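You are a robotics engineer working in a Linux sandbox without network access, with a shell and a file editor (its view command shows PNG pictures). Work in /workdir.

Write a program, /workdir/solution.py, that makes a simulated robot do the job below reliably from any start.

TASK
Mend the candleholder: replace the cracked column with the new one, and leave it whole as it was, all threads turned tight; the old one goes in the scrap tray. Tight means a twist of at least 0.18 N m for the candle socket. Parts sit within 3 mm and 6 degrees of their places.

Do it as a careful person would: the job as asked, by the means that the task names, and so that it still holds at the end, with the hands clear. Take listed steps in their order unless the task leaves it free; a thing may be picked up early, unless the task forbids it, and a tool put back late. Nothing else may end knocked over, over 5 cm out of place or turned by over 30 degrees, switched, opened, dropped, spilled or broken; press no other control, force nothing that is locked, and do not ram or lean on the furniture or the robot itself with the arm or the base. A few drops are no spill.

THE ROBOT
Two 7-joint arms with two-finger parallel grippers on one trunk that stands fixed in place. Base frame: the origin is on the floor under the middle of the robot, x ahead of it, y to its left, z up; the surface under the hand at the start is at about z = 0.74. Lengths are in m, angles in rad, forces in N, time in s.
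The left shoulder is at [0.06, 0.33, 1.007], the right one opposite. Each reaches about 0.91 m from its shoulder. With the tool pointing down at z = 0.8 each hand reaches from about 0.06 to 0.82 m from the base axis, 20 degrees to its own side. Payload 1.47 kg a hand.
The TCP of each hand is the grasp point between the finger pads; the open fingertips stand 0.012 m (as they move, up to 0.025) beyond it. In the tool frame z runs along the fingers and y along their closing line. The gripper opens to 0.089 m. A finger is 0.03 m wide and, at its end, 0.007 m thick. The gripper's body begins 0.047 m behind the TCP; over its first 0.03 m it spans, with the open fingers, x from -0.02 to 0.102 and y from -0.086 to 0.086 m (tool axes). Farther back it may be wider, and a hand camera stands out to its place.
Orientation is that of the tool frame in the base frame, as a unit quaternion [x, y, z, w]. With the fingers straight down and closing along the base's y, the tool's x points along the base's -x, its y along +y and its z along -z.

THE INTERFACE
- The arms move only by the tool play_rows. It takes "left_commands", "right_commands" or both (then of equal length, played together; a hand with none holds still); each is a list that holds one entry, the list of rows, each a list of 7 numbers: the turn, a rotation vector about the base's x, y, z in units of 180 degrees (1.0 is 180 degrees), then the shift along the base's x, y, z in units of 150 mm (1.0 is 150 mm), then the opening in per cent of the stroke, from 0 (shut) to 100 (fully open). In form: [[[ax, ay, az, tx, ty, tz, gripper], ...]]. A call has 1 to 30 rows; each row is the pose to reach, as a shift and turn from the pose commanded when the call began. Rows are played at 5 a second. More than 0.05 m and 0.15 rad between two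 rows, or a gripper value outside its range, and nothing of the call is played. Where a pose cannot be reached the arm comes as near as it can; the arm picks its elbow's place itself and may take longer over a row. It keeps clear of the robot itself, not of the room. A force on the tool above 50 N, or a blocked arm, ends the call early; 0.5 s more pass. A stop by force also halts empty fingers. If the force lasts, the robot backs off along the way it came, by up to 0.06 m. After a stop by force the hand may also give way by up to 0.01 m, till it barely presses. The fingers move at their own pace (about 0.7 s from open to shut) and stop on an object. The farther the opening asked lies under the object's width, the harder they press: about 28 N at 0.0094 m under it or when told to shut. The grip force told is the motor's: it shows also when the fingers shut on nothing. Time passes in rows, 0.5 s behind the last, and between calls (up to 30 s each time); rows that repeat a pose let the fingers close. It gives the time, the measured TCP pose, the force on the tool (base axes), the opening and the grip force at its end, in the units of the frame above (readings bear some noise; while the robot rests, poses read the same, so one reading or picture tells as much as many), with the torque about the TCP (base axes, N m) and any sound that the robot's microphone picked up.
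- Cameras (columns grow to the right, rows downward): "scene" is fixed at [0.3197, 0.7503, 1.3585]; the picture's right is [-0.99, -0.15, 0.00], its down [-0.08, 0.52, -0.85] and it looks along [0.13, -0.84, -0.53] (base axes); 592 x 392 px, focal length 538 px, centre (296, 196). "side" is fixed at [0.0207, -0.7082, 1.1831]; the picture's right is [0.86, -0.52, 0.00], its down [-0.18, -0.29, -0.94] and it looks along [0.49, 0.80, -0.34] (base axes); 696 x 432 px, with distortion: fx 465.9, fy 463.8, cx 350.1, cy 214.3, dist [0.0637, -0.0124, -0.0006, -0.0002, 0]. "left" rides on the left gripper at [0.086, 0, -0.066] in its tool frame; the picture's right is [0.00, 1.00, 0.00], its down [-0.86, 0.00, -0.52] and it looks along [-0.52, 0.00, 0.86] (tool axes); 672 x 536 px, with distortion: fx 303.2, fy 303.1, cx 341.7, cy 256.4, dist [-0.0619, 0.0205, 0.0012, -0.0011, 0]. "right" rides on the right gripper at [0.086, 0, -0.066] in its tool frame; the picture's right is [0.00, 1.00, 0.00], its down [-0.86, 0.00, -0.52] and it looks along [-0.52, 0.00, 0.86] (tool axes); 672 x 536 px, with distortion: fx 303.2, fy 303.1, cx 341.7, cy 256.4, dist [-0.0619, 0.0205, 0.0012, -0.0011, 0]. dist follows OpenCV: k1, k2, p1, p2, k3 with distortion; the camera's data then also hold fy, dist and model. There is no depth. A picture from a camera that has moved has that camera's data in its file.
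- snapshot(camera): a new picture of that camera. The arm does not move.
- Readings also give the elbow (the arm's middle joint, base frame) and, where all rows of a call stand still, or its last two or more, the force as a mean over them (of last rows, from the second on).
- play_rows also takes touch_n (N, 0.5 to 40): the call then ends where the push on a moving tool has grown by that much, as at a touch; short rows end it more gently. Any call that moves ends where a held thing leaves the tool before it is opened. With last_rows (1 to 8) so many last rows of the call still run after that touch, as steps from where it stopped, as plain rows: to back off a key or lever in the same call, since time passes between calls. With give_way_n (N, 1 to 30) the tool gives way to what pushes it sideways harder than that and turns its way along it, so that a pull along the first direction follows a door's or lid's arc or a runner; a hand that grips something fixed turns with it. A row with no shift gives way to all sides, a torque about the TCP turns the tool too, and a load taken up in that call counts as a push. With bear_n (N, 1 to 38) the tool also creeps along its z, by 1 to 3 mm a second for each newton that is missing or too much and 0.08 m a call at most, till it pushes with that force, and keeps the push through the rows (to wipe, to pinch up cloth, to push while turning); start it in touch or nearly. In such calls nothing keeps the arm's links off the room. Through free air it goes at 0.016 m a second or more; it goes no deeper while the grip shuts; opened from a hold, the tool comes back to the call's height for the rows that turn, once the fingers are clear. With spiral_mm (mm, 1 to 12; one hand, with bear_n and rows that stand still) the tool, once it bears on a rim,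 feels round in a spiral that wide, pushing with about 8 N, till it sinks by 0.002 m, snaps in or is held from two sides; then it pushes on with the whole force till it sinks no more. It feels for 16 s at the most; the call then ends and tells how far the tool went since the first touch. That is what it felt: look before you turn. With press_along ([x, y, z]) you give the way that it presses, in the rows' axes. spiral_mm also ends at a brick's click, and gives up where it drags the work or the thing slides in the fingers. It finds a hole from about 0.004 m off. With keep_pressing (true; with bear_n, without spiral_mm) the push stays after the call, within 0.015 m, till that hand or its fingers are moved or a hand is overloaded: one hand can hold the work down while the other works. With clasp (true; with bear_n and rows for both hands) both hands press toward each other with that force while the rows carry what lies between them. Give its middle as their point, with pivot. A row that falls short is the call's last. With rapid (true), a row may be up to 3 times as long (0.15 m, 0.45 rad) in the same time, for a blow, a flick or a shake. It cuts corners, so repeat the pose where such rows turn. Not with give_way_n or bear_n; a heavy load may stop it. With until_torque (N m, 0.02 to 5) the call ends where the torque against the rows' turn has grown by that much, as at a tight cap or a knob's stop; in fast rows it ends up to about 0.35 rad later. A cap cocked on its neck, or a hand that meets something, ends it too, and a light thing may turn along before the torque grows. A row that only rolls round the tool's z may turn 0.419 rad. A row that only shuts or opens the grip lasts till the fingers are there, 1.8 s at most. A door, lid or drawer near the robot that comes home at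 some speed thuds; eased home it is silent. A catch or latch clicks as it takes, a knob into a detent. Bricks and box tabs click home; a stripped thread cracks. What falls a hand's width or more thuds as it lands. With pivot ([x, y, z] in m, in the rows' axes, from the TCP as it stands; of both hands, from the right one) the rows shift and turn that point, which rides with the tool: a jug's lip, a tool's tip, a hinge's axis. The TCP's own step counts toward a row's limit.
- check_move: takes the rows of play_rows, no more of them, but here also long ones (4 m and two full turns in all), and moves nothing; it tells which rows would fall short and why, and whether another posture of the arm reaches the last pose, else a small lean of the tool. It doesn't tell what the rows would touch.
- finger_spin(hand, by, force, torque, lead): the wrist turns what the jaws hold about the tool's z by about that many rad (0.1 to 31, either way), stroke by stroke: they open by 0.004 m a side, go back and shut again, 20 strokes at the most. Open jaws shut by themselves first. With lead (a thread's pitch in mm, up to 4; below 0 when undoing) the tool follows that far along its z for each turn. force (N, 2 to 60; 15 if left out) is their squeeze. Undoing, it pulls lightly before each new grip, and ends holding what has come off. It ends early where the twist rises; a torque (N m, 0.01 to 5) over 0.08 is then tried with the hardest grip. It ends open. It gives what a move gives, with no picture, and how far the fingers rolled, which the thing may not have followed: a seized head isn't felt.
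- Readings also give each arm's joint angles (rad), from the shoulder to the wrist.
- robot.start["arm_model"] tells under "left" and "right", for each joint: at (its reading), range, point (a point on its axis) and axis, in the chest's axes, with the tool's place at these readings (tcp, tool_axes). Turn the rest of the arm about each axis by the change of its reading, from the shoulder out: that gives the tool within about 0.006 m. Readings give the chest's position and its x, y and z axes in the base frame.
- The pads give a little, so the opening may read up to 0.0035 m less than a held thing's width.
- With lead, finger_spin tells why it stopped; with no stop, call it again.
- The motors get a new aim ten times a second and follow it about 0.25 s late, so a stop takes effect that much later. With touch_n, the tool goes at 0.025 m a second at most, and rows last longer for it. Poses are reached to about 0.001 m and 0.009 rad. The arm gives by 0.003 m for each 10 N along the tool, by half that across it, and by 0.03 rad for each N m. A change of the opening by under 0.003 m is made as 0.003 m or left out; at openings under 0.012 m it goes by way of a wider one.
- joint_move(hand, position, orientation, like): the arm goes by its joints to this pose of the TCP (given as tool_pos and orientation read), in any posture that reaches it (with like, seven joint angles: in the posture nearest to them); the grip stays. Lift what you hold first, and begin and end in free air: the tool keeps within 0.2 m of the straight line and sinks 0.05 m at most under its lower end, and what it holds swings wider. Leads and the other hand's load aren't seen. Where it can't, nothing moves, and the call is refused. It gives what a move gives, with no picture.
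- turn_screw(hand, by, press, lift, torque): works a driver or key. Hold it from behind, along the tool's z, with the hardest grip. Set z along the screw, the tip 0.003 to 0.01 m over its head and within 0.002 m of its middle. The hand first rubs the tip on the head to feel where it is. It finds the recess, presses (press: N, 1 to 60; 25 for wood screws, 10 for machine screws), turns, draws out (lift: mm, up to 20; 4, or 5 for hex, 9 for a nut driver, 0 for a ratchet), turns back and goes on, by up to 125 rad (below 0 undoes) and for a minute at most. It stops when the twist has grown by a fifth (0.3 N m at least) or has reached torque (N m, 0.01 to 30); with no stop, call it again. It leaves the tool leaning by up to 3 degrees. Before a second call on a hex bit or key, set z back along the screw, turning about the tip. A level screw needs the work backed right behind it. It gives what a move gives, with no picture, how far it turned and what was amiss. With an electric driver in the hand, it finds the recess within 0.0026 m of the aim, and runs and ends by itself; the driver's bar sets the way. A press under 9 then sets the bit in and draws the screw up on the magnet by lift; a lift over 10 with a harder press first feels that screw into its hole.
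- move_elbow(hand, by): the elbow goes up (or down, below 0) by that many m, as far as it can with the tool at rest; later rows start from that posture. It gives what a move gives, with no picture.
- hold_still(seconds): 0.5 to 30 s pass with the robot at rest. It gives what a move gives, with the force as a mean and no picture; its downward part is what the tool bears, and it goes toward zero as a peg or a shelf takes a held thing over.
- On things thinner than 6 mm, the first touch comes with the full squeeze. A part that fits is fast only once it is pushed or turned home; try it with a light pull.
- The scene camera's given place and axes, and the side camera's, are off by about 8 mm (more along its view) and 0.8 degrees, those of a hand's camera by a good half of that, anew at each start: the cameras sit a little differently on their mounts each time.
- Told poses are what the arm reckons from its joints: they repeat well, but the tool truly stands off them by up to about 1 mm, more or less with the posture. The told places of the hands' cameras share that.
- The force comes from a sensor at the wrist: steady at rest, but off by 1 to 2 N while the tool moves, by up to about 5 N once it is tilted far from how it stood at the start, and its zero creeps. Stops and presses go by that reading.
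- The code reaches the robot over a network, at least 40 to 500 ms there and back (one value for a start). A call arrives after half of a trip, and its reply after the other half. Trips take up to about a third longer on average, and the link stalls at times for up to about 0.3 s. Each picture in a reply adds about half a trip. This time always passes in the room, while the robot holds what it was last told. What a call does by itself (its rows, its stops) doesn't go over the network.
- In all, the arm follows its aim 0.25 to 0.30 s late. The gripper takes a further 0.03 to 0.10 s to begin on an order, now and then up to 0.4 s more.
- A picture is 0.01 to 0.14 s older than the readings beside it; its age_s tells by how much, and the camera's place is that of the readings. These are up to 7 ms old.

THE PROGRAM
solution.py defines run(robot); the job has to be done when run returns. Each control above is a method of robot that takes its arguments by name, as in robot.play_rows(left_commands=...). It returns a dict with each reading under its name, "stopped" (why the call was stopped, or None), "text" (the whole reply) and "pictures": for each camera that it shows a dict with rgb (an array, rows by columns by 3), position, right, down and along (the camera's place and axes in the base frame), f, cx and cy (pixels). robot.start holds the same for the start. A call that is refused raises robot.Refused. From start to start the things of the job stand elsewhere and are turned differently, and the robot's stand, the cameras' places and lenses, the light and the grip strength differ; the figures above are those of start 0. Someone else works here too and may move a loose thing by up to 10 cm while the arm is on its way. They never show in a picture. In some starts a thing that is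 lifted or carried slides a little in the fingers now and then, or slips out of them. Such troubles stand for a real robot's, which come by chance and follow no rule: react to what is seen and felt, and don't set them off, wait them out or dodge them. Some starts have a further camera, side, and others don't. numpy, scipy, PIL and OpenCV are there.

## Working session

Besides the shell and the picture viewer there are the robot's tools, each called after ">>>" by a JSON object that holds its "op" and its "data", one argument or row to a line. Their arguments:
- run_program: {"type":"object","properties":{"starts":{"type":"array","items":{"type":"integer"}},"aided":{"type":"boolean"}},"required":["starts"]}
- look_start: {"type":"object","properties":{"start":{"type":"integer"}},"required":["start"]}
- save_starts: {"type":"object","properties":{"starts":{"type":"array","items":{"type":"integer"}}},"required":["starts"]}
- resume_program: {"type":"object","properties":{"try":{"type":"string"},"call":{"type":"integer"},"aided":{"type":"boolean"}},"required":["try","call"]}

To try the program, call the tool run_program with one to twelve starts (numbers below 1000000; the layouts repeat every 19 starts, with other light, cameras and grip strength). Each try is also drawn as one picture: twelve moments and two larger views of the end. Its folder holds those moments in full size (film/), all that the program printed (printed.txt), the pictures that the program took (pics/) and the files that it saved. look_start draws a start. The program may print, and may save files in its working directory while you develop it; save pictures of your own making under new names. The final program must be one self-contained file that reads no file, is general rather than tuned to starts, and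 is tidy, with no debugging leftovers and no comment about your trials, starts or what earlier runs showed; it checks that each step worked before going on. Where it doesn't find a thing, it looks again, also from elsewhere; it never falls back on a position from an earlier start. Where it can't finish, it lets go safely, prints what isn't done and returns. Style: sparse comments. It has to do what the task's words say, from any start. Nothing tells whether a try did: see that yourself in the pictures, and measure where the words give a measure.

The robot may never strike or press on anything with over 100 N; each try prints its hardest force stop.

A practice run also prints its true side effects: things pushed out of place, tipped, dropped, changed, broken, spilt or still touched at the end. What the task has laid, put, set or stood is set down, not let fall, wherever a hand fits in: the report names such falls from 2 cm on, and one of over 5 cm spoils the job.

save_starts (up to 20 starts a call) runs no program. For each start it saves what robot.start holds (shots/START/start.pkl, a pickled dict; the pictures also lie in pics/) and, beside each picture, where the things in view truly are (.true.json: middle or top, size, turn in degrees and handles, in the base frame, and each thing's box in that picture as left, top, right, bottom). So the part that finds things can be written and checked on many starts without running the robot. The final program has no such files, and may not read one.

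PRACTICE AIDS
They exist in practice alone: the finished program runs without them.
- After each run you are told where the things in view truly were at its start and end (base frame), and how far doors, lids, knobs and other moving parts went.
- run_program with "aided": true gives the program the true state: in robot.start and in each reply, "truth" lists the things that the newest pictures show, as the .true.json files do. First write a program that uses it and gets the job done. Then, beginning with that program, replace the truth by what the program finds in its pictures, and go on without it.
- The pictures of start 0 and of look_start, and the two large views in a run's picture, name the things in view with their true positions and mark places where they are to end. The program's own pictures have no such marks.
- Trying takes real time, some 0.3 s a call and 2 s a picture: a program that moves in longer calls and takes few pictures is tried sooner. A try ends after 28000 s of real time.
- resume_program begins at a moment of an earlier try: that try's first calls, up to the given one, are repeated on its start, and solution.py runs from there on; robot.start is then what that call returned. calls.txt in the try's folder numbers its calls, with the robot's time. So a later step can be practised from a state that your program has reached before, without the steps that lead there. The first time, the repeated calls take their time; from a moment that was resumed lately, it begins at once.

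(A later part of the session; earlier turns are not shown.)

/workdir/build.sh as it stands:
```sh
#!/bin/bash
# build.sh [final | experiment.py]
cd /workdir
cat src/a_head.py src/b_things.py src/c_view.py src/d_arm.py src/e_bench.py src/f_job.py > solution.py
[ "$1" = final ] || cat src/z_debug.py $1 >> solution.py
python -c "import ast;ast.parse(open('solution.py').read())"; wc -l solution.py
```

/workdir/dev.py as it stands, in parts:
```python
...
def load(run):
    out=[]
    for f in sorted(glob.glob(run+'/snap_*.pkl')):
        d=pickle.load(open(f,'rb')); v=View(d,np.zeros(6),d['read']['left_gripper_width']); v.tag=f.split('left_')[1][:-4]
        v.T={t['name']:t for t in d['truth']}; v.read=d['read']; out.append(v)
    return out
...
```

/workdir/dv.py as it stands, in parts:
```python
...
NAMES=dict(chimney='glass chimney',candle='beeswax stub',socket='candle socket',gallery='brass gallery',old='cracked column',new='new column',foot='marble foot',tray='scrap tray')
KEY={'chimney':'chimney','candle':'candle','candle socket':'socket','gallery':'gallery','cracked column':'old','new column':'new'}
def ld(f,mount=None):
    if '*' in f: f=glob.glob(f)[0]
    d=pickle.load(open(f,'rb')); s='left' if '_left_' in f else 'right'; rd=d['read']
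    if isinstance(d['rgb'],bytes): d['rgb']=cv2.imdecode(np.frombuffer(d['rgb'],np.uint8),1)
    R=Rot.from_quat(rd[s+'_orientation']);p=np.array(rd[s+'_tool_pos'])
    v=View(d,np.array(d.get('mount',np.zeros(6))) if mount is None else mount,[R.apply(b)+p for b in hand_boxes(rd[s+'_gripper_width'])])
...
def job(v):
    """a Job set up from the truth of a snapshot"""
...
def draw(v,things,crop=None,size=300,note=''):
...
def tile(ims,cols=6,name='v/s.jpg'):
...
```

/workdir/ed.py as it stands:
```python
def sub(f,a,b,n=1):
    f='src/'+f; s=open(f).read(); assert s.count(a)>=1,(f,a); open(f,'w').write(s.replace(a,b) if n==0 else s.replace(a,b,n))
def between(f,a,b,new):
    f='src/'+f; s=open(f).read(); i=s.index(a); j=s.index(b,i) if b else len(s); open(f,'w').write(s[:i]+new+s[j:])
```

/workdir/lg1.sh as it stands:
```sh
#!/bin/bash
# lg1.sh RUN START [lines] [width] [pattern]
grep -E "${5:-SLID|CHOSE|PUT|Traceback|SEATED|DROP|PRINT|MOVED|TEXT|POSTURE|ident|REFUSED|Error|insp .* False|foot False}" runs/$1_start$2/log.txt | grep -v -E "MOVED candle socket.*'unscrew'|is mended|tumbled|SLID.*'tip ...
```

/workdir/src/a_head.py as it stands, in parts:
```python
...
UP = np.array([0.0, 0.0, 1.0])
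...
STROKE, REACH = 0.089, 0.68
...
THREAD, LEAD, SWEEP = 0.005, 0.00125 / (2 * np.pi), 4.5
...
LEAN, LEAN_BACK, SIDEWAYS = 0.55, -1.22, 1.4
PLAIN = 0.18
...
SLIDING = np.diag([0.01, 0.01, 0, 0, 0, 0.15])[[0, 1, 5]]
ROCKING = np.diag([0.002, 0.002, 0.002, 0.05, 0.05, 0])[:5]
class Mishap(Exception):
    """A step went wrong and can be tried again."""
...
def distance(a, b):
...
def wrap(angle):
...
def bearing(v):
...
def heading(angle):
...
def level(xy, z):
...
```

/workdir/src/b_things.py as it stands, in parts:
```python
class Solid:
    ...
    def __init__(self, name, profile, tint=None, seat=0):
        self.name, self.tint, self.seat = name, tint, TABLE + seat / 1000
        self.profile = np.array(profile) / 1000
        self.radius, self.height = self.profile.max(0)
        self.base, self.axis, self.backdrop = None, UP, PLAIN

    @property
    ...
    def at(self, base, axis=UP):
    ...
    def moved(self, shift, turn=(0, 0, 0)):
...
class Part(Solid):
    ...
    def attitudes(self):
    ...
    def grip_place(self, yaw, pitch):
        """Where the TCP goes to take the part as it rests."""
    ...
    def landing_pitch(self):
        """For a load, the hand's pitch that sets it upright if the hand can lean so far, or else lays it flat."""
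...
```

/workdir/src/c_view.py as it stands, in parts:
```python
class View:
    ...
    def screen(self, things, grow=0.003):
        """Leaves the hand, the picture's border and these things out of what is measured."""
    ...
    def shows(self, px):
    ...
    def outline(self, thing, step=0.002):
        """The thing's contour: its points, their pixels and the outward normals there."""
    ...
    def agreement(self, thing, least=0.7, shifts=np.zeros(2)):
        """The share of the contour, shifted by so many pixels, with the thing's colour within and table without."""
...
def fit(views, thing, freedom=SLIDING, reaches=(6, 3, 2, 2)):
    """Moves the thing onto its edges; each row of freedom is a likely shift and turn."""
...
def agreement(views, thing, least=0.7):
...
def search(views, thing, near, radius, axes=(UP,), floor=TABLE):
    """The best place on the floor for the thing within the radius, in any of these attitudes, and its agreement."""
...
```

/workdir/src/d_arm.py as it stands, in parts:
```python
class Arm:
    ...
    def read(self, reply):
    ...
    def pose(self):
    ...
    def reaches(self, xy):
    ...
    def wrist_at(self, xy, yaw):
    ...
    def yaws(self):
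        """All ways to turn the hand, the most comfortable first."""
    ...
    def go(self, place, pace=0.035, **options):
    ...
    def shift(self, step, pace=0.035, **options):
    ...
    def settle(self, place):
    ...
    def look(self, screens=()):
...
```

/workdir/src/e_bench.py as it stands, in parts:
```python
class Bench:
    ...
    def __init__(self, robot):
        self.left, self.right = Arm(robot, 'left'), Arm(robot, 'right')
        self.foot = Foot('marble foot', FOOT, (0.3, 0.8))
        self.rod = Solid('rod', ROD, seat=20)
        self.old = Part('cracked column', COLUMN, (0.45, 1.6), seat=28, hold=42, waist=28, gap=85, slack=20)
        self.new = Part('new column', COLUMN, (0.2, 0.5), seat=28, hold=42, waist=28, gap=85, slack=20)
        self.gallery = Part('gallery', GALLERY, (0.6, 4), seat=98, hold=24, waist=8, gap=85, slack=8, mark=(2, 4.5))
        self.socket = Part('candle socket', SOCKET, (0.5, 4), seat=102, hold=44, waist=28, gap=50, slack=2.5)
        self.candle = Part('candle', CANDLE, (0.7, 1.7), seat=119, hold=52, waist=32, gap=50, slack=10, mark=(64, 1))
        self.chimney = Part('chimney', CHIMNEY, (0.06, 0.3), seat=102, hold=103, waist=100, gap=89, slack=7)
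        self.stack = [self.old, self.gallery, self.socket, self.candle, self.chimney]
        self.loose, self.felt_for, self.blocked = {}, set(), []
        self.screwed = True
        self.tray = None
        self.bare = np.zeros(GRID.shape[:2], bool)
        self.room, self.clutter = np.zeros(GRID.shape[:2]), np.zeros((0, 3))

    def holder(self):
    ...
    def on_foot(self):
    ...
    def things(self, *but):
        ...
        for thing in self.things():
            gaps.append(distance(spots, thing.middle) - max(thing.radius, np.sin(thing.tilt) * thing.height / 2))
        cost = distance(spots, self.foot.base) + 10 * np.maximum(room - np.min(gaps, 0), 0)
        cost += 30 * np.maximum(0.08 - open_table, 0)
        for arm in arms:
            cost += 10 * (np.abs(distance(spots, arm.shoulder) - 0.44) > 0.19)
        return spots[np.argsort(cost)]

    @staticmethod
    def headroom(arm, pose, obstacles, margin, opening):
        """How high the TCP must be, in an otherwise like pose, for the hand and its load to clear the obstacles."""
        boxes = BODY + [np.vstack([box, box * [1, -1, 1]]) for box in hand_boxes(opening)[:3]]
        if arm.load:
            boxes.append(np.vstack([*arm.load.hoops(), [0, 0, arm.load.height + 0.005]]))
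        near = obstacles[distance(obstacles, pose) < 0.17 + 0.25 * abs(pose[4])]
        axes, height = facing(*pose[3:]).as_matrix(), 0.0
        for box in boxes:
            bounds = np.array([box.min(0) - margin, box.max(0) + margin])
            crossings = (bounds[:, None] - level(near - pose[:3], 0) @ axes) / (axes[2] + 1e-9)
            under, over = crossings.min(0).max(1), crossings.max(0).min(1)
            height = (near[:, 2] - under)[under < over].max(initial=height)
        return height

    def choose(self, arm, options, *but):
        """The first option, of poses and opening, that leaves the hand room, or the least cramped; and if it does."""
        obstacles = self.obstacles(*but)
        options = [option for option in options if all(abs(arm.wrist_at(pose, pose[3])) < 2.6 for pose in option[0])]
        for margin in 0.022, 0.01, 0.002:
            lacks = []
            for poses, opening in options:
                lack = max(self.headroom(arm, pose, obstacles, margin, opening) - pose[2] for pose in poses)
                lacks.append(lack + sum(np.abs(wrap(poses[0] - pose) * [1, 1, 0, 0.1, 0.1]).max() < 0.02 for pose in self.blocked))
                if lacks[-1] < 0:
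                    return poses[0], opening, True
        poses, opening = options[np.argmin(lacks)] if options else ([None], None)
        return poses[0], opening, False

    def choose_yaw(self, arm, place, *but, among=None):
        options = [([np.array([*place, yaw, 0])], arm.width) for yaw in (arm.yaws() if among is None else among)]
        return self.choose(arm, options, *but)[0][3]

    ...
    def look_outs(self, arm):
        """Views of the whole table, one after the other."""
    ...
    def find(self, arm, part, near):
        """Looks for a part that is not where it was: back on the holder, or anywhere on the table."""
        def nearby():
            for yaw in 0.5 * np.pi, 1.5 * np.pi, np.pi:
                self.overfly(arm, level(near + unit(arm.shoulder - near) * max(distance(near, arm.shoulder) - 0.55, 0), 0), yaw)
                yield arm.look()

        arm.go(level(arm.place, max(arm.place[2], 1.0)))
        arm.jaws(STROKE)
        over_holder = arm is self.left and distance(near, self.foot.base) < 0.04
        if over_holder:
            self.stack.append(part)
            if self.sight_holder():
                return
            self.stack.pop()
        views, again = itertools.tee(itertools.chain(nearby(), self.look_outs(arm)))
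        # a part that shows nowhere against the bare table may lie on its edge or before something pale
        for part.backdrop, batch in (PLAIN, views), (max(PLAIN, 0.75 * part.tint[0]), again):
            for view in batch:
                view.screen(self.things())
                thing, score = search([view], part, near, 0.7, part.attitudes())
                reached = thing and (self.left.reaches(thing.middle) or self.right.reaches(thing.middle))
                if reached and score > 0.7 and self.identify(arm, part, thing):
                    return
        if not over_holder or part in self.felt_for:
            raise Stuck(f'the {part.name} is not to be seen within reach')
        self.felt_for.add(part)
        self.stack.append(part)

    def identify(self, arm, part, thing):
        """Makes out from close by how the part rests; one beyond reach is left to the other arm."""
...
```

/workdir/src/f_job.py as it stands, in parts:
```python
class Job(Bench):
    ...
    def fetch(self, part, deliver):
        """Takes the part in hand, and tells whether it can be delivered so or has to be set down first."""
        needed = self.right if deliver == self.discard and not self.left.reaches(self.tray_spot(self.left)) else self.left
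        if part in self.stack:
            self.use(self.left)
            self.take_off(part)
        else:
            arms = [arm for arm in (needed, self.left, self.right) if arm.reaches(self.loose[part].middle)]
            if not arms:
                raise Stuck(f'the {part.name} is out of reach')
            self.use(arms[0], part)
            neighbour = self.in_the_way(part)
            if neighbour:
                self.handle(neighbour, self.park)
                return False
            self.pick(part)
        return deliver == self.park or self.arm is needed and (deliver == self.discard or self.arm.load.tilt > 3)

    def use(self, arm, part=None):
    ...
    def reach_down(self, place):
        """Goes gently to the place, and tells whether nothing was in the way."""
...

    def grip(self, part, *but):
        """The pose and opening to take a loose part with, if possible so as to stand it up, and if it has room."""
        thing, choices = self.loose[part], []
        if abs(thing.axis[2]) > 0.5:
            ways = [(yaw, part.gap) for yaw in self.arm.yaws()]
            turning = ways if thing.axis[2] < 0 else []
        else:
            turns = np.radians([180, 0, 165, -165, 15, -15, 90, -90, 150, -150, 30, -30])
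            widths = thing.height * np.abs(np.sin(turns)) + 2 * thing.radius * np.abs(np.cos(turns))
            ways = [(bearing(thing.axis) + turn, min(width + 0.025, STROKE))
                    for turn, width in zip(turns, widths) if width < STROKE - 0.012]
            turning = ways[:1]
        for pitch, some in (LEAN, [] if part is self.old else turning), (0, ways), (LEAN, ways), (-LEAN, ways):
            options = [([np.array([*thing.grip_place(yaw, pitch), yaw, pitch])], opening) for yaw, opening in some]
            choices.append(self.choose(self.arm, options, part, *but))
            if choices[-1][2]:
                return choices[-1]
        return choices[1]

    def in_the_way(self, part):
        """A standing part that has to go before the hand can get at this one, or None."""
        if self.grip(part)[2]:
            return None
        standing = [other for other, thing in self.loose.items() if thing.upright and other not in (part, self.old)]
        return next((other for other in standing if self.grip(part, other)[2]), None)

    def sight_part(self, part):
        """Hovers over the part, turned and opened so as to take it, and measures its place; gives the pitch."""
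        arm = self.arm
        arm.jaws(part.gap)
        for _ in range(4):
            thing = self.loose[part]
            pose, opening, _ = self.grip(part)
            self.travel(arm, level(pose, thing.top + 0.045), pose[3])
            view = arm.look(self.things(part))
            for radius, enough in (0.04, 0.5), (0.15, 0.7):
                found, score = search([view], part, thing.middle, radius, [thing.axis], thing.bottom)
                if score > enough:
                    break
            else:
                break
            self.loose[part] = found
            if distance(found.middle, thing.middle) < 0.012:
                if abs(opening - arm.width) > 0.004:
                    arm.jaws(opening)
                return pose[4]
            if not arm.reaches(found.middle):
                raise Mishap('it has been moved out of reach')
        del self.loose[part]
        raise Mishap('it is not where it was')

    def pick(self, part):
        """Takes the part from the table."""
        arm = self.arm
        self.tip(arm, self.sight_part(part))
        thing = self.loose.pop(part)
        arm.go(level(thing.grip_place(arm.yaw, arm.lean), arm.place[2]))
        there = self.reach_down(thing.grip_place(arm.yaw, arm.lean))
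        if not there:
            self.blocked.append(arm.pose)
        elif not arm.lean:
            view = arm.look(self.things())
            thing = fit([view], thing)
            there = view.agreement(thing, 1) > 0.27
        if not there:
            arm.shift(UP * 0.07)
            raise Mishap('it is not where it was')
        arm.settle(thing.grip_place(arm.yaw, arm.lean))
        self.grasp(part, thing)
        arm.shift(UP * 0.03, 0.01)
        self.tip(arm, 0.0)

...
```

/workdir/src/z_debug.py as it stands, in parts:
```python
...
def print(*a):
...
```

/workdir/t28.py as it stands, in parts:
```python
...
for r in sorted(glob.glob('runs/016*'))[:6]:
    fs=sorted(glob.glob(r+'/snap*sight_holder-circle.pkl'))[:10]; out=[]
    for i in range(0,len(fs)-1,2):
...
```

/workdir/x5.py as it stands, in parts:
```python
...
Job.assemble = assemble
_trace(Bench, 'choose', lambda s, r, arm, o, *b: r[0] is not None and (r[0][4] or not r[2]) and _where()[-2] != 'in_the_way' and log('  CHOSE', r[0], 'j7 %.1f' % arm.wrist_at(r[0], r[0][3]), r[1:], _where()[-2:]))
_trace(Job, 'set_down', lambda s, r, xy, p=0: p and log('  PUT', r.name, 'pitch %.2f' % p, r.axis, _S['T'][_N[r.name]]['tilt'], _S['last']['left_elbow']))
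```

```bash
cd /workdir; ./lg1.sh 024 45 200 170 | sed -n '/DROP candle socket/,$p' | head -20; echo; ./lg1.sh 024 46 24; for s in 41 43 44 47; do echo == $s; ./lg1.sh 024 $s 60 120 'DROP|PRINT|POSTURE|TEXT'; done
```

```text
346 672.6 DROP candle socket [0.403, 0.23, 0.817] -> [0.423, 0.226, 0.755] tilt 90 off foot 0.089
358 697.2 ident candle socket True (([0.42, 0.23, 0.75]), ([ 0.29, -0.95, 0.09]), ([ 1.8, 2.5, -0.4])) true tilt 90 75
359 700.4 CHOSE [0.43 0.21 0.77 1.87 0.55] j7 -1.0 ((0.0552), False) [sight_part, grip]
359 700.4 CHOSE [0.42 0.23 0.77 0.3 0. ] j7 -2.6 ((0.065), False) [sight_part, grip]
359 700.4 CHOSE [0.43 0.21 0.77 1.61 0.55] j7 -1.2 ((0.0645237217580307), False) [sight_part, grip]
359 700.4 CHOSE [ 0.42 0.23 0.77 -2.84 -0.55] j7 0.6 ((0.065), True) [sight_part, grip]
362 707.4 PRINT Trouble with the candle socket: it is not where it was.
373 728.4 ident candle socket True (([0.42, 0.23, 0.75]), ([ 0.3 , -0.95, 0.09]), ([ 1.6, 2.4, -0.4])) true tilt 90 80
374 731.6 CHOSE [0.43 0.21 0.77 1.88 0.55] j7 -1.0 ((0.0552), False) [sight_part, grip]
374 731.6 CHOSE [0.42 0.23 0.77 0.31 0. ] j7 -2.6 ((0.065), False) [sight_part, grip]
374 731.6 CHOSE [0.43 0.21 0.77 1.61 0.55] j7 -1.2 ((0.0645237217580307), False) [sight_part, grip]
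374 731.6 CHOSE [ 0.42 0.23 0.77 -2.84 -0.55] j7 0.6 ((0.065), True) [sight_part, grip]
377 738.6 PRINT Trouble with the candle socket: it is not where it was.
388 759.6 ident candle socket True (([0.42, 0.23, 0.75]), ([ 0.29, -0.95, 0.09]), ([ 1.6, 2.5, -0.4])) true tilt 90 85
389 762.8 CHOSE [0.43 0.21 0.77 1.87 0.55] j7 -1.0 ((0.0552), False) [sight_part, grip]
389 762.8 CHOSE [0.42 0.23 0.77 0.3 0. ] j7 -2.6 ((0.065), False) [sight_part, grip]
389 762.8 CHOSE [0.43 0.21 0.77 1.61 0.55] j7 -1.2 ((0.0645237217580307), False) [sight_part, grip]
389 762.8 CHOSE [ 0.42 0.23 0.77 -2.84 -0.55] j7 0.6 ((0.065), True) [sight_part, grip]
392 769.8 PRINT Trouble with the candle socket: it is not where it was.
403 790.6 ident candle socket True (([0.42, 0.23, 0.75]), ([ 0.3 , -0.95, 0.09]), ([ 1.6, 2.4, -0.4])) true tilt 90 90

102 217.1 SLID candle socket [-1.6 -0.5 23.2] tilt 1 w 0.0304 z 0.8082 [park, carry, travel]
118 247.9 SLID brass gallery [-1.3 -1. 13.4] tilt 1 w 0.0584 z 0.7884 [park, carry, travel]
147 314.0 MOVED cracked column [0.305, 0.033, 0.775] -> [0.356, 0.082, 0.775] 177.0 tilt 0 hand [0.3041, 0.033, 0.8559] [fetch, use, circle, travel]
152 319.4 PRINT Trouble with the cracked column: it is not where it was.
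163 343.6 ident cracked column True (([0.36, 0.08, 0.78]), ([0., 0., 1.]), ([0.4, 0. , 0. ])) true tilt 0 39
165 357.1 POSTURE unbent [-0.077, -0.902, -0.178, 2.283, -0.143, 1.752, -1.787]
176 376.1 CHOSE [0.36 0.08 0.78 0.26 0. ] j7 -2.5 ((0.085), False) [sight_part, grip]
176 376.1 CHOSE [0.36 0.08 0.78 0.26 0.55] j7 -2.5 ((0.085), True) [sight_part, grip]
189 407.7 MOVED cracked column [0.432, -0.262, 0.783] -> [0.429, -0.299, 0.769] -26.0 tilt 98 hand [0.4315, -0.2667, 0.7884] [discard, set_down, release, jaws]
205 442.3 SLID new column [ 0.3 -0.2 7.1] tilt 0 w 0.052 z 0.9271 [assemble, travel]
209 450.8 DROP new column [0.6, 0.116, 0.857] -> [0.671, 0.062, 0.765] tilt 105 off foot 0.134
225 521.6 ident new column True (([0.67, 0.06, 0.77]), ([-0.22, -0.95, -0.24]), ([-0.6, -1.1, 0.6])) true tilt 105 55
225 521.6 CHOSE [0.67 0.06 0.77 1.34 0.55] j7 -1.4 ((0.0798), False) [<genexpr>, grip]
225 521.6 CHOSE [ 0.67 0.07 0.77 -4.68 0. ] j7 -1.1 (0.089, False) [<genexpr>, grip]
225 521.6 CHOSE [0.67 0.06 0.77 1.08 0.55] j7 -1.7 (0.089, False) [<genexpr>, grip]
225 521.6 CHOSE [ 0.67 0.06 0.77 -3.37 -0.55] j7 0.2 (0.089, False) [<genexpr>, grip]
225 521.6 CHOSE [0.67 0.06 0.77 1.34 0.55] j7 -1.4 ((0.0798), False) [<genexpr>, grip]
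225 521.6 CHOSE [ 0.67 0.07 0.77 -4.68 0. ] j7 -1.1 (0.089, False) [<genexpr>, grip]
225 521.6 CHOSE [0.67 0.06 0.77 1.08 0.55] j7 -1.7 (0.089, False) [<genexpr>, grip]
225 521.6 CHOSE [ 0.67 0.06 0.77 -3.37 -0.55] j7 0.2 (0.089, False) [<genexpr>, grip]
225 521.6 CHOSE [0.67 0.06 0.77 1.34 0.55] j7 -1.4 ((0.0798), False) [<genexpr>, grip]
225 521.6 CHOSE [ 0.67 0.07 0.77 -4.68 0. ] j7 -1.1 (0.089, False) [<genexpr>, grip]
225 521.6 CHOSE [0.67 0.06 0.77 1.08 0.55] j7 -1.7 (0.089, False) [<genexpr>, grip]
225 521.6 CHOSE [ 0.67 0.06 0.77 -3.37 -0.55] j7 0.2 (0.089, False) [<genexpr>, grip]
== 41
164 294.1 DROP new column [0.475, 0.149, 0.845] -> [0.498, 0.191, 0.765] tilt 105 off foot 0.205
177 333.9 POSTURE unbent [-0.396, -0.88, -0.026, 2.288, -0.017, 1.731, -1.983]
263 487.7 DROP gallery [0.403, 0.132, 0.847] -> [0.437, 0.213, 0.748] tilt 0 off foot 0.191
306 561.5 DROP candle socket [0.332, 0.125, 0.863] -> [0.309, 0.134, 0.754] tilt 90 off foot 0.112
425 753.7 PRINT The candle socket took a twist of 0.33 N m.
441 779.7 DROP candle [0.543, 0.065, 0.835] -> [0.545, 0.064, 0.751] tilt 91 off foot 0.183
509 892.5 DROP chimney [0.467, 0.077, 0.936] -> [0.608, -0.195, 0.77] tilt 97 off foot 0.336
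529 970.2 PRINT Trouble with the chimney: it is not where it was.
== 43
152 294.9 DROP new column [0.404, 0.245, 0.88] -> [0.437, 0.326, 0.775] tilt 180 off foot 0.176
246 483.1 DROP gallery [0.448, 0.229, 0.856] -> [0.476, 0.147, 0.748] tilt 0 off foot 0.106
265 519.5 PRINT Trouble with the gallery: it is not where it was.
284 557.0 PRINT Trouble with the gallery: it is not where it was.
303 594.4 PRINT Trouble with the gallery: it is not where it was.
316 627.5 POSTURE unbent [-0.4, -0.878, -0.023, 2.285, -0.016, 1.731, -1.983]
354 688.4 DROP candle socket [0.496, 0.205, 0.853] -> [0.501, 0.205, 0.755] tilt 90 off foot 0.136
450 858.6 PRINT The candle socket took a twist of 0.33 N m.
465 885.2 DROP candle [0.479, 0.221, 0.848] -> [0.479, 0.226, 0.751] tilt 91 off foot 0.125
535 1015.1 TEXT [the left tool went since the first touch: [-0.0007, 0.0005, -0.0185], stopped in row 5 (left hand): it 
554 1047.3 DROP chimney [0.282, 0.083, 0.914] -> [0.426, -0.04, 0.769] tilt 97 off foot 0.211
567 1097.5 POSTURE unbent [-0.398, -0.874, -0.024, 2.285, -0.014, 1.731, -1.99]
== 44
48 106.6 POSTURE unbent [-0.38, -0.88, -0.028, 2.285, -0.024, 1.733, -1.967]
170 319.9 DROP new column [0.5, 0.286, 0.851] -> [0.516, 0.305, 0.764] tilt 105 off foot 0.085
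220 423.0 POSTURE unbent [-0.398, -0.876, -0.024, 2.283, -0.019, 1.735, -1.981]
261 506.3 TEXT [the left tool went since the first touch: [-0.0001, -0.0001, -0.042], stopped in row 5 (left hand): it s
282 538.6 DROP gallery [0.48, 0.364, 0.824] -> [0.478, 0.409, 0.748] tilt 0 off foot 0.188
332 621.9 DROP candle socket [0.416, 0.272, 0.858] -> [0.412, 0.267, 0.754] tilt 90 off foot 0.173
452 825.5 PRINT The candle socket took a twist of 0.42 N m.
468 852.7 DROP candle [0.525, 0.15, 0.86] -> [0.518, 0.141, 0.751] tilt 91 off foot 0.132
554 998.5 DROP chimney [0.425, 0.26, 0.895] -> [0.408, 0.2, 0.77] tilt 97 off foot 0.186
== 47
162 305.1 DROP new column [0.617, 0.294, 0.846] -> [0.637, 0.255, 0.765] tilt 105 off foot 0.121
259 505.0 DROP gallery [0.579, 0.342, 0.858] -> [0.608, 0.411, 0.748] tilt 0 off foot 0.172
314 605.4 DROP candle socket [0.61, 0.172, 0.871] -> [0.604, 0.164, 0.755] tilt 90 off foot 0.134
424 798.0 PRINT The candle socket took a twist of 0.46 N m.
444 833.8 DROP candle [0.418, 0.309, 0.848] -> [0.414, 0.313, 0.751] tilt 91 off foot 0.113
510 951.2 DROP chimney [0.39, 0.336, 0.894] -> [0.391, 0.319, 0.77] tilt 97 off foot 0.136
```

```bash
cd /workdir && ./lg1.sh 024 46 200 150 'ident|PRINT|touch_n|TEXT|MOVED' | sed -n '/^225 /,$p' | head -12; ./lg1.sh 024 43 200 150 'ident|PRINT|touch_n|TEXT|CHOSE' | sed -n '/^25[0-9] /,/^316 /p' | cut -c1-150 | head -24; ls runs/024_start43 | grep -E 'snap_0(5[5-9]|6[0-9])' | tr '\n' ' '; ls runs/024_start46 | grep -E 'snap_0(5[5-9]|6[0-9])'| tr '\n' ' '; cat > t34.py <<'E'
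from dv import *
ims=[]
def show(run,n,k):
    v=ld(f'runs/{run}/snap_{n:03d}_*'); J=job(v); part=getattr(J,k); t=v.T.get(NAMES[k])
    v.screen([x for x in J.things() if x.name!=part.name])
    g,s=search([v],part,t['centre'] if t else v.p,.04,part.attitudes()); print(run,n,v.tag,v.p,round(s,2))
    ims.append(draw(v,[g] if g else [J.holder()],crop=1,size=380))
for a in sys.argv[1:]:
    r,n,k=a.split(','); show(r,int(n),k)
tile(ims,4)
E
python t34.py 024_start45,75,socket 024_start45,76,socket 024_start46,55,new 024_start46,56,new
```

```text
225 521.6 ident new column True (([0.67, 0.06, 0.77]), ([-0.22, -0.95, -0.24]), ([-0.6, -1.1, 0.6])) true tilt 105 55
231 537.8 . {touch_n: 5} True [0.6702, 0.0677, 0.8102] F [-1.4, 0.2, 0.7] Tz 0.03 w 0.0888 j7 -0.911 footyaw -117.0 [fetch, pick, reach_down, go]
232 539.2 PRINT Trouble with the new column: it is not where it was.
235 543.6 TEXT [left hand out of reach, approached as far as the arm can: row 2 (row 2: the arm is stretched; short by 0.013 m and 0.0 rad)] [find, ne
237 556.5 TEXT [left hand out of reach, approached as far as the arm can: row 1 (row 1: the arm is stretched; short by 0.011 m and 0.0 rad)] [find, ne
253 657.1 PRINT Stopped: the new column is not to be seen within reach. Not done: fit the new column; fit the gallery; fit the candle socket; fit the 
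257 502.4 ident gallery True (([0.48, 0.15, 0.75]), ([0., 0., 1.]), ([-1. , 0.2, 0.5])) true tilt 0 55
263 517.9 . {touch_n: 5} False [0.4745, 0.147, 0.7646] F [0.3, -0.8, 0.9] Tz 0.0 w 0.0846 j7 0.993 footyaw -82.0 [fetch, pick, reach_down, go]
265 519.5 PRINT Trouble with the gallery: it is not where it was.
276 540.0 ident gallery True (([0.48, 0.15, 0.75]), ([0., 0., 1.]), ([-0.9, 0.1, 0.5])) true tilt 0 61
282 555.4 . {touch_n: 5} False [0.4755, 0.1467, 0.7646] F [0.6, -0.9, 1.0] Tz 0.01 w 0.0846 j7 1.037 footyaw -82.0 [fetch, pick, reach_down, go]
284 557.0 PRINT Trouble with the gallery: it is not where it was.
295 577.4 ident gallery True (([0.48, 0.15, 0.75]), ([0., 0., 1.]), ([-0.8, 0.3, 0.5])) true tilt 0 67
301 592.8 . {touch_n: 5} False [0.4753, 0.1463, 0.7638] F [0.6, -0.6, 1.2] Tz 0.01 w 0.0846 j7 1.038 footyaw -82.0 [fetch, pick, reach_down, go]
303 594.4 PRINT Trouble with the gallery: it is not where it was.
314 615.4 ident gallery True (([0.48, 0.15, 0.75]), ([0., 0., 1.]), ([-0.8, 0.1, 0.5])) true tilt 0 73
321 637.6 . {touch_n: 5} False [0.475, 0.1473, 0.7639] F [0.6, -0.6, 1.0] Tz 0.0 w 0.0846 j7 0.122 footyaw -82.0 [fetch, pick, reach_down, go]
331 651.5 . {touch_n: 5} False [0.3703, 0.1644, 0.879] F [0.0, -0.8, 0.8] Tz 0.0 w 0.0597 j7 -1.389 footyaw -82.0 [assemble, assemble, go]
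335 656.8 . {touch_n: 7} True [0.3709, 0.1635, 0.8616] F [1.4, -0.4, 1.8] Tz 0.01 w 0.0597 j7 -1.356 footyaw -82.0 [assemble, assemble, push_home, shi
343 668.1 . {touch_n: 5} False [0.5277, 0.24, 0.7843] F [0.5, -0.9, 1.1] Tz 0.0 w 0.0495 j7 -1.086 footyaw -82.0 [fetch, pick, reach_down, go]
366 712.9 ident candle socket True (([0.5 , 0.21, 0.75]), ([-0.17, -0.98, 0.09]), ([-1. , 2. , -0.4])) true tilt 90 84
367 715.8 CHOSE [0.5 0.19 0.77 1.4 0.55] j7 -1.4 ((0.0552), True) [sight_part, grip]
373 727.2 . {touch_n: 5} False [0.4974, 0.1903, 0.7711] F [0.7, -0.1, 1.1] Tz 0.06 w 0.055 j7 -0.63 footyaw -82.0 [fetch, pick, reach_down, go]
376 732.4 CHOSE [ 0.53 0.03 0.76 3.97 -0.93] j7 1.4 (0.0504, True) [park, turning_spot]
380 744.5 . {touch_n: 3} True [0.5278, 0.0323, 0.7775] F [0.6, 0.1, 1.2] Tz 0.07 w 0.0304 j7 2.367 footyaw -82.0 [park, set_down, shift]
390 761.7 . {touch_n: 5} False [0.5369, 0.0423, 0.7838] F [0.4, -0.2, 1.2] Tz 0.02 w 0.0484 j7 -0.803 footyaw -82.0 [fetch, pick, reach_down, go]
401 775.0 . {touch_n: 5} False [0.3712, 0.1626, 0.9023] F [0.7, -0.2, 0.3] Tz 0.01 w 0.0304 j7 -1.23 footyaw -82.0 [assemble, assemble, go]
405 780.0 . {touch_n: 7} True [0.3717, 0.1623, 0.8911] F [0.9, -0.2, 1.7] Tz 0.01 w 0.0304 j7 -1.223 footyaw -82.0 [assemble, assemble, push_home, shi
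450 858.6 PRINT The candle socket took a twist of 0.33 N m.
458 870.4 . {touch_n: 5} False [0.2567, 0.0312, 0.792] F [1.0, 0.1, 1.4] Tz 0.02 w 0.0503 j7 -0.597 footyaw -81.0 [fetch, pick, reach_down, go]
snap_055_left_identify-circle.pkl snap_056_left_pick-sight_part.pkl snap_057_left_fetch-pick.pkl snap_058_left_find-nearby.pkl snap_059_left_identify-circle.pkl snap_060_left_identify-circle.pkl snap_061_left_identify-circle.pkl snap_062_left_pick-sight_part.pkl snap_063_left_fetch-pick.pkl snap_064_left_find-nearby.pkl snap_065_left_identify-circle.pkl snap_066_left_identify-circle.pkl snap_067_left_identify-circle.pkl snap_068_left_pick-sight_part.pkl snap_069_left_fetch-pick.pkl snap_055_left_identify-circle.pkl snap_056_left_pick-sight_part.pkl snap_057_left_find-nearby.pkl snap_058_left_find-nearby.pkl snap_059_left_find-nearby.pkl snap_060_left_find-look_outs.pkl snap_061_left_find-look_outs.pkl snap_062_left_find-look_outs.pkl snap_063_left_find-look_outs.pkl snap_064_left_find-look_outs.pkl 024_start45 75 identify-circle [0.42 0.23 0.89] 0.86
024_start45 76 pick-sight_part [0.42 0.23 0.82] 0.0
024_start46 55 identify-circle [0.67 0.06 0.95] 0.62
024_start46 56 pick-sight_part [0.67 0.07 0.85] 0.64
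```

View /workdir/v/s.jpg

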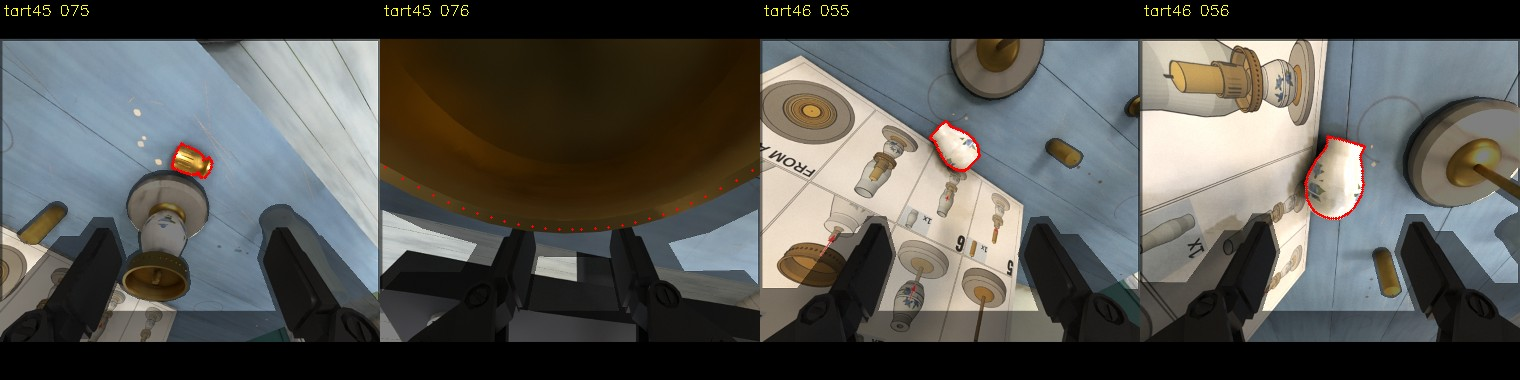

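```bash
cd /workdir && cat >> t34.py <<'E'
v=ld('runs/024_start43/snap_057_*'); J=job(v); g=J.loose.pop(J.gallery); v.screen(J.things()); f=fit([v],g); print(v.agreement(f,1),v.agreement(f,.2),v.shows(v.outline(f)[1]).mean())
E
ls runs/024_start41 | grep -E 'snap_1(1[0-9]|2[0-4])' | tr '\n' ' '; ./lg1.sh 024 41 200 150 'ident|PRINT|touch_n|TEXT|CHOSE|cal ' | sed -n '/^5[12][0-9] /p' | head; python t34.py 024_start43,56,gallery 024_start43,57,gallery 024_start43,63,gallery 024_start43,75,gallery
```

```text
snap_110_right_use-circle.pkl snap_111_right_use-circle.pkl snap_112_right_find-nearby.pkl snap_113_right_identify-circle.pkl snap_114_right_identify-circle.pkl snap_115_right_identify-circle.pkl snap_116_right_use-look_outs.pkl snap_117_right_use-look_outs.pkl snap_118_right_use-circle.pkl snap_119_right_use-circle.pkl snap_120_right_use-circle.pkl snap_121_right_pick-sight_part.pkl snap_122_right_fetch-pick.pkl snap_123_right_park-leave.pkl snap_124_right_identify-circle.pkl 517 928.4 ident chimney True (([ 0.6 , -0.25, 0.77]), ([-0.95, 0.3 , -0.12]), ([ 0.5, -0.8, 0.5])) true tilt 97 106
529 970.2 cal [0. 0. 0.] [0. 0. 0.] None
529 970.2 PRINT Trouble with the chimney: it is not where it was.
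024_start43 56 pick-sight_part [0.48 0.15 0.8 ] 0.63
024_start43 57 fetch-pick [0.47 0.15 0.76] 0.28
024_start43 63 fetch-pick [0.48 0.15 0.76] 0.27
024_start43 75 fetch-pick [0.47 0.15 0.76] 0.66
0.20270270270270271 0.2459016393442623 0.8214285714285714
```

View /workdir/v/s.jpg

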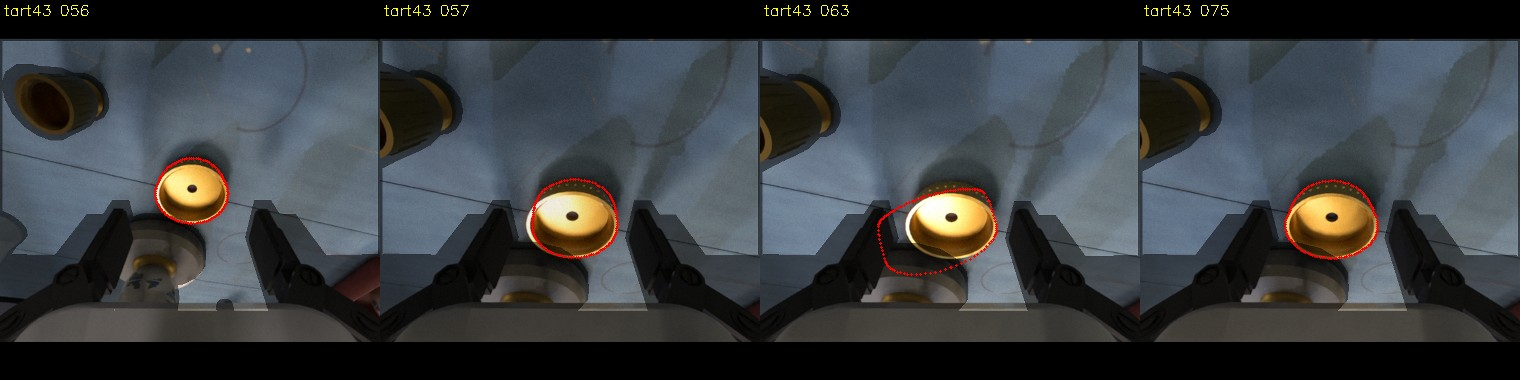

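```bash
cd /workdir && cat > t37.py <<'E'
from dv import *
from multiprocessing import Pool
from collections import defaultdict
def f(fn):
    v=ld(fn); J=job(v); out=[]
    near=[(p,t) for p,t in J.loose.items() if distance(t.middle,v.p)<0.012 and v.T[NAMES[KEY[p.name]]]['tilt']<4]
    if not near or v.side!='left': return out
    p,t=near[0]; del J.loose[p]
    for loose in 0,1:
        t.backdrop=max(PLAIN,.75*t.tint[0]) if loose else PLAIN
        v.screen(J.things()); g=fit([v],t)
        off=max(v.agreement(fit([v],t.moved(0.015*heading(a))),1) for a in (0,1.6,3.1,4.7))
        out.append((v.tag,p.name,loose,v.agreement(g,1 if 'fetch' in v.tag else .7),off,np.linalg.norm(g.base-t.base)*1e3,fn[5:25]))
    return out
fs=sorted(sum([glob.glob(f'runs/{r}_*/snap_*{t}.pkl') for r in ('016','018','021','024') for t in ('fetch-pick','pick-sight_part','park-leave')],[]))
with Pool(2) as p: r=sum(p.map(f,fs),[])
D=defaultdict(list)
for x in r: D[x[:3]].append(x[3:])
for k in sorted(D):
    if k[2] and k[1] in('chimney','new column'): continue
    a=np.array([x[:3] for x in D[k]]); print(k,len(a),'low',np.sort(a[:,0])[:4],'med %.2f'%np.median(a[:,0]),'off15 max %.2f'%a[:,1].max(),'err',np.percentile(a[:,2],[50,100]))
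E
time python t37.py
```

```text
('fetch-pick', 'candle', 0) 23 low [0.95 0.97 0.99 1.  ] med 1.00 off15 max 1.00 err [0.87 1.92]
('fetch-pick', 'candle', 1) 23 low [0.99 1.   1.   1.  ] med 1.00 off15 max 1.00 err [0.87 1.94]
('fetch-pick', 'candle socket', 0) 24 low [0.68 0.74 0.77 0.79] med 0.87 off15 max 0.81 err [0.96 2.18]
('fetch-pick', 'candle socket', 1) 24 low [0.73 0.83 0.87 0.89] med 0.91 off15 max 0.86 err [0.96 2.18]
('fetch-pick', 'chimney', 0) 31 low [0.66 0.67 0.69 0.69] med 0.94 off15 max 0.98 err [0.81 1.54]
('fetch-pick', 'gallery', 0) 31 low [0.2  0.22 0.22 0.53] med 0.95 off15 max 0.98 err [0.86 1.78]
('fetch-pick', 'gallery', 1) 31 low [0.66 0.66 0.66 0.68] med 0.97 off15 max 0.98 err [0.85 1.79]
('fetch-pick', 'new column', 0) 40 low [0.44 0.55 0.55 0.58] med 0.71 off15 max 0.82 err [0.78 2.67]
('park-leave', 'candle', 0) 26 low [0.91 0.98 0.99 0.99] med 1.00 off15 max 1.00 err [0.83 3.9 ]
('park-leave', 'candle', 1) 26 low [0.99 0.99 1.   1.  ] med 1.00 off15 max 1.00 err [0.83 3.9 ]
('park-leave', 'candle socket', 0) 25 low [0.69 0.7  0.7  0.83] med 0.87 off15 max 0.89 err [0.87 3.74]
('park-leave', 'candle socket', 1) 25 low [0.69 0.7  0.7  0.83] med 0.87 off15 max 0.89 err [0.87 3.73]
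('park-leave', 'chimney', 0) 41 low [0.83 0.88 0.88 0.89] med 0.97 off15 max 1.00 err [0.92 2.41]
('park-leave', 'cracked column', 0) 4 low [0.84 0.85 0.87 0.9 ] med 0.86 off15 max 0.86 err [1.01 1.55]
('park-leave', 'cracked column', 1) 4 low [0.84 0.87 0.88 0.9 ] med 0.88 off15 max 0.81 err [1.01 1.55]
('park-leave', 'gallery', 0) 25 low [0.9  0.93 0.94 0.96] med 0.99 off15 max 1.00 err [0.79 2.35]
('park-leave', 'gallery', 1) 25 low [0.9  0.94 0.97 0.98] med 0.99 off15 max 1.00 err [0.79 2.35]
('park-leave', 'new column', 0) 18 low [0.9 0.9 0.9 0.9] med 0.91 off15 max 0.99 err [0.71 1.89]
('pick-sight_part', 'candle', 0) 23 low [0.93 0.99 1.   1.  ] med 1.00 off15 max 1.00 err [0.79 1.7 ]
('pick-sight_part', 'candle', 1) 23 low [0.99 1.   1.   1.  ] med 1.00 off15 max 1.00 err [0.79 1.7 ]
('pick-sight_part', 'candle socket', 0) 24 low [0.79 0.86 0.89 0.89] med 0.91 off15 max 0.92 err [0.85 1.92]
('pick-sight_part', 'candle socket', 1) 24 low [0.87 0.89 0.89 0.89] med 0.91 off15 max 0.73 err [0.85 1.92]
('pick-sight_part', 'chimney', 0) 31 low [0.88 0.88 0.91 0.92] med 0.97 off15 max 1.00 err [0.86 1.66]
('pick-sight_part', 'gallery', 0) 31 low [0.52 0.62 0.62 0.65] med 0.98 off15 max 1.00 err [0.86 1.4 ]
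('pick-sight_part', 'gallery', 1) 31 low [0.73 0.88 0.88 0.89] med 0.99 off15 max 1.00 err [0.88 1.4 ]
('pick-sight_part', 'new column', 0) 40 low [0.81 0.84 0.86 0.86] med 0.92 off15 max 1.00 err [0.81 3.92]
real	0m47.100s
user	1m28.387s
sys	0m1.015s
```

```bash
cd /workdir && python - <<'E'
exec(open('ed.py').read())
sub('b_things.py',"        self.base, self.axis, self.backdrop = None, UP, PLAIN\n","        self.backdrop = tint and max(PLAIN, 0.75 * tint[0])\n        self.base, self.axis = None, UP\n")
between('e_bench.py',"        views, again = itertools.tee","        if not over_holder or part",'''        views, again = itertools.tee(itertools.chain(nearby(), self.look_outs(arm)))
        # first only against the bare table, then also on its edge or before something pale
        strict = copy.copy(part)
        strict.backdrop = PLAIN
        for sought, enough, batch in (strict, 0.7, views), (part, 0.5, again):
            for view in batch:
                view.screen(self.things())
                thing, score = search([view], sought, near, 0.7, part.attitudes())
                if score > enough and any(a.reaches(thing.middle) for a in (self.left, self.right)):
                    if self.identify(arm, part, thing):
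                        return
''')
between('e_bench.py',"    def choose(self","    def choose_yaw",'''    def choose(self, arm, options, *but):
        """The first option, of poses and opening, that leaves the hand room, or else the least cramped one.
        Gives its first pose, its opening and the height that it lacks."""
        obstacles, best = self.obstacles(*but), (None, None, np.inf)
        options = [option for option in options if all(abs(arm.wrist_at(pose, pose[3])) < 2.6 for pose in option[0])]
        for margin, (poses, opening) in itertools.product((0.022, 0.01, 0.002), options):
            lack = max(self.headroom(arm, pose, obstacles, margin, opening) - pose[2] for pose in poses)
            lack += sum(np.all(np.abs(wrap(poses[0] - pose)) < [0.02, 0.02, 1, 0.3, 0.2]) for pose in self.failed)
            if lack < best[2]:
                best = poses[0], opening, max(lack, 0)
            if lack < 0:
                break
        return best

''')
sub('e_bench.py',"self.loose, self.felt_for, self.blocked","self.loose, self.felt_for, self.failed")
between('f_job.py',"    def grip(self","    def sight_part",'''    def grip(self, part, *but):
        """The pose and opening to take a loose part with, if possible so as to stand it up, and the room they lack."""
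        thing, best = self.loose[part], (None, None, np.inf)
        if abs(thing.axis[2]) > 0.5:
            ways = [(yaw, part.gap) for yaw in self.arm.yaws()]
            turning = ways if thing.axis[2] < 0 else []
        else:
            turns = np.radians([180, 0, 165, -165, 15, -15, 90, -90, 150, -150, 30, -30])
            widths = thing.height * np.abs(np.sin(turns)) + 2 * thing.radius * np.abs(np.cos(turns))
            ways = [(bearing(thing.axis) + turn, min(width + 0.025, STROKE))
                    for turn, width in zip(turns, widths) if width < STROKE - 0.012]
            turning = ways[:1]
        groups = [(LEAN, turning)] * (part is not self.old) + [(pitch, ways) for pitch in (0, LEAN, -LEAN, -1.5 * LEAN)]
        for pitch, group in groups:
            if best[2] > 0:
                options = [([np.array([*thing.grip_place(yaw, pitch), yaw, pitch])], opening) for yaw, opening in group]
                best = min(best, self.choose(self.arm, options, part, *but), key=lambda choice: choice[2])
        return best

    def in_the_way(self, part):
        """A standing part that has to go before the hand can get at this one, or None."""
        if self.grip(part)[2] == 0:
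            return None
        standing = [other for other, thing in self.loose.items() if thing.upright and other not in (part, self.old)]
        return next((other for other in standing if self.grip(part, other)[2] == 0), None)

''')
sub('f_job.py',"""            for radius, enough in (0.04, 0.5), (0.15, 0.7):
                found, score = search([view], part, thing.middle, radius, [thing.axis], thing.bottom)
                if score > enough:
                    break
            else:
                break
""","""            found = self.refind(view, thing) if view.shows(view.outline(thing)[1]).mean() > 0.5 else thing
            if not found:
                break
""")
sub('f_job.py',"    def sight_part(self",'''    @staticmethod
    def refind(view, thing):
        for radius, enough in (0.04, 0.5), (0.15, 0.7):
            found, score = search([view], thing, thing.middle, radius, [thing.axis], thing.bottom)
            if score > enough:
                return found
        return None

    def sight_part(self''')
between('f_job.py',"        thing = self.loose.pop(part)\n        arm.go(","        arm.settle(thing.grip_place",'''        thing = self.loose[part]
        arm.go(level(thing.grip_place(arm.yaw, arm.lean), arm.place[2]))
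        there = self.reach_down(thing.grip_place(arm.yaw, arm.lean))
        if there and not arm.lean:
            view = arm.look(self.things(part))
            thing = fit([view], thing)
            there = view.agreement(thing, 1) > 0.27
        if not there:
            self.failed.append(arm.pose)
            arm.shift(UP * 0.07)
            raise Mishap('the fingers did not get round it')
        del self.loose[part]
''')
sub('f_job.py',"""        return deliver == self.park or self.arm is needed and (deliver == self.discard or self.arm.load.tilt > 3)
""","""        ready = self.arm.load.landing_pitch() == 0 if deliver == self.discard else self.arm.load.tilt > 3
        return deliver == self.park or self.arm is needed and ready
""")
E
sed -i "s/r\[0\] is not None and (r\[0\]\[4\] or not r\[2\]) and _where()\[-2\] != 'in_the_way' and log/r[0] is not None and (r[0][4] and not r[2] or r[2] and 'grip' not in _where()) and 'in_the_way' not in _where() and log/" x5.py
cat > t38.py <<'E'
from dv import *
from multiprocessing import Pool
from collections import defaultdict
def score(J,views,part):
    for view in views: view.screen(J.things())
    cocked = [UP + lean * heading(angle) for lean in (0.2, 0.45) for angle in np.arange(0, 6.2, np.pi / 4)]; out=[]
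    for axes, freedom in ([UP], 0.1 * SLIDING), (cocked, ROCKING):
        guesses = [part.at(level(J.foot.base, part.seat + rise), axis) for rise in (0, THREAD) for axis in axes]
        guesses.sort(key=lambda guess: -agreement(views, guess, 0.2))
        out.append(max(agreement(views,fit(views, guess, freedom),.2) for guess in guesses[:4]))
    return out
def f(fn):
    v=ld(fn); J=job(v); out=[]
    if not J.stack or J.foot.base[0]==0 or distance(J.foot.base,v.p)>.01: return out
    order=[J.new,J.gallery,J.socket,J.candle,J.chimney]; n=len(J.stack)
    J.stack.sort(key=lambda p:0 if p is J.old else order.index(p)); J.loose={p:t for p,t in J.loose.items()}
    v.screen(J.on_foot()); J.foot.base=fit([v],J.foot).base
    for loose in 0,1:
        for p in order+[J.old]: p.backdrop=max(PLAIN,.75*p.tint[0]) if loose else PLAIN
        if n<5: out.append(('absent',order[n].name,loose,*score(J,[v],order[n])))
        p=J.stack.pop(); out.append(('there',p.name,loose,*score(J,[v],p))); J.stack.append(p)
    return out
fs=sorted(sum([glob.glob(f'runs/{r}_*/snap_*{t}.pkl') for r in ('016','024') for t in ('sight_holder-circle',)],[]))
with Pool(2) as p: r=sum(p.map(f,fs),[])
D=defaultdict(list)
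for x in r: D[x[:3]].append(x[3:])
for k in sorted(D):
    if k[2] and k[1] in('chimney','new column'): continue
    a=np.array(D[k]); print(k,len(a),np.sort(a[:,0])[:4] if k[0]=='there' else np.sort(a.max(1))[-4:],'med %.2f'%np.median(a[:,0]))
E
time python t38.py
```

```text
('absent', 'candle', 0) 34 [0.06 0.07 0.09 0.11] med 0.01
('absent', 'candle', 1) 34 [0.06 0.07 0.09 0.11] med 0.01
('absent', 'candle socket', 0) 28 [0.09 0.09 0.11 0.17] med 0.01
('absent', 'candle socket', 1) 28 [0.09 0.09 0.11 0.17] med 0.01
('absent', 'chimney', 0) 32 [0.28 0.29 0.32 0.39] med 0.15
('absent', 'gallery', 0) 58 [0.04 0.04 0.05 0.07] med 0.02
('absent', 'gallery', 1) 58 [0.04 0.04 0.05 0.07] med 0.02
('there', 'candle', 0) 32 [0.91 0.95 1.   1.  ] med 1.00
('there', 'candle', 1) 32 [1. 1. 1. 1.] med 1.00
('there', 'candle socket', 0) 34 [0.56 0.62 0.74 0.77] med 0.89
('there', 'candle socket', 1) 34 [0.56 0.62 0.74 0.77] med 0.90
('there', 'chimney', 0) 32 [0.71 0.75 0.93 0.93] med 0.97
('there', 'cracked column', 0) 58 [0.85 0.85 0.85 0.88] med 1.00
('there', 'cracked column', 1) 58 [0.85 0.85 0.85 0.88] med 1.00
('there', 'gallery', 0) 28 [0.92 0.95 0.97 0.98] med 1.00
('there', 'gallery', 1) 28 [0.97 0.99 0.99 0.99] med 1.00
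real	0m33.743s
user	1m4.650s
sys	0m0.493s
```

```bash
cd /workdir && python - <<'E'
exec(open('ed.py').read())
between('e_bench.py',"        for axes, freedom in ([UP], 0.1","    def check_foot",'''
        def merit(guess):
            return agreement(views, guess, 0.2)

        for axes, freedom, enough in ([UP], 0.1 * SLIDING, 0.55), ([UP] + cocked, ROCKING, 0.47):
            guesses = [part.at(level(self.foot.base, part.seat + rise), axis) for rise in (0, THREAD) for axis in axes]
            best = max((fit(views, guess, freedom) for guess in sorted(guesses, key=merit)[-4:]), key=merit)
            if merit(best) > enough:
                return best
        return None

''')
E
./build.sh x5.py
```

```text
1373 solution.py
```

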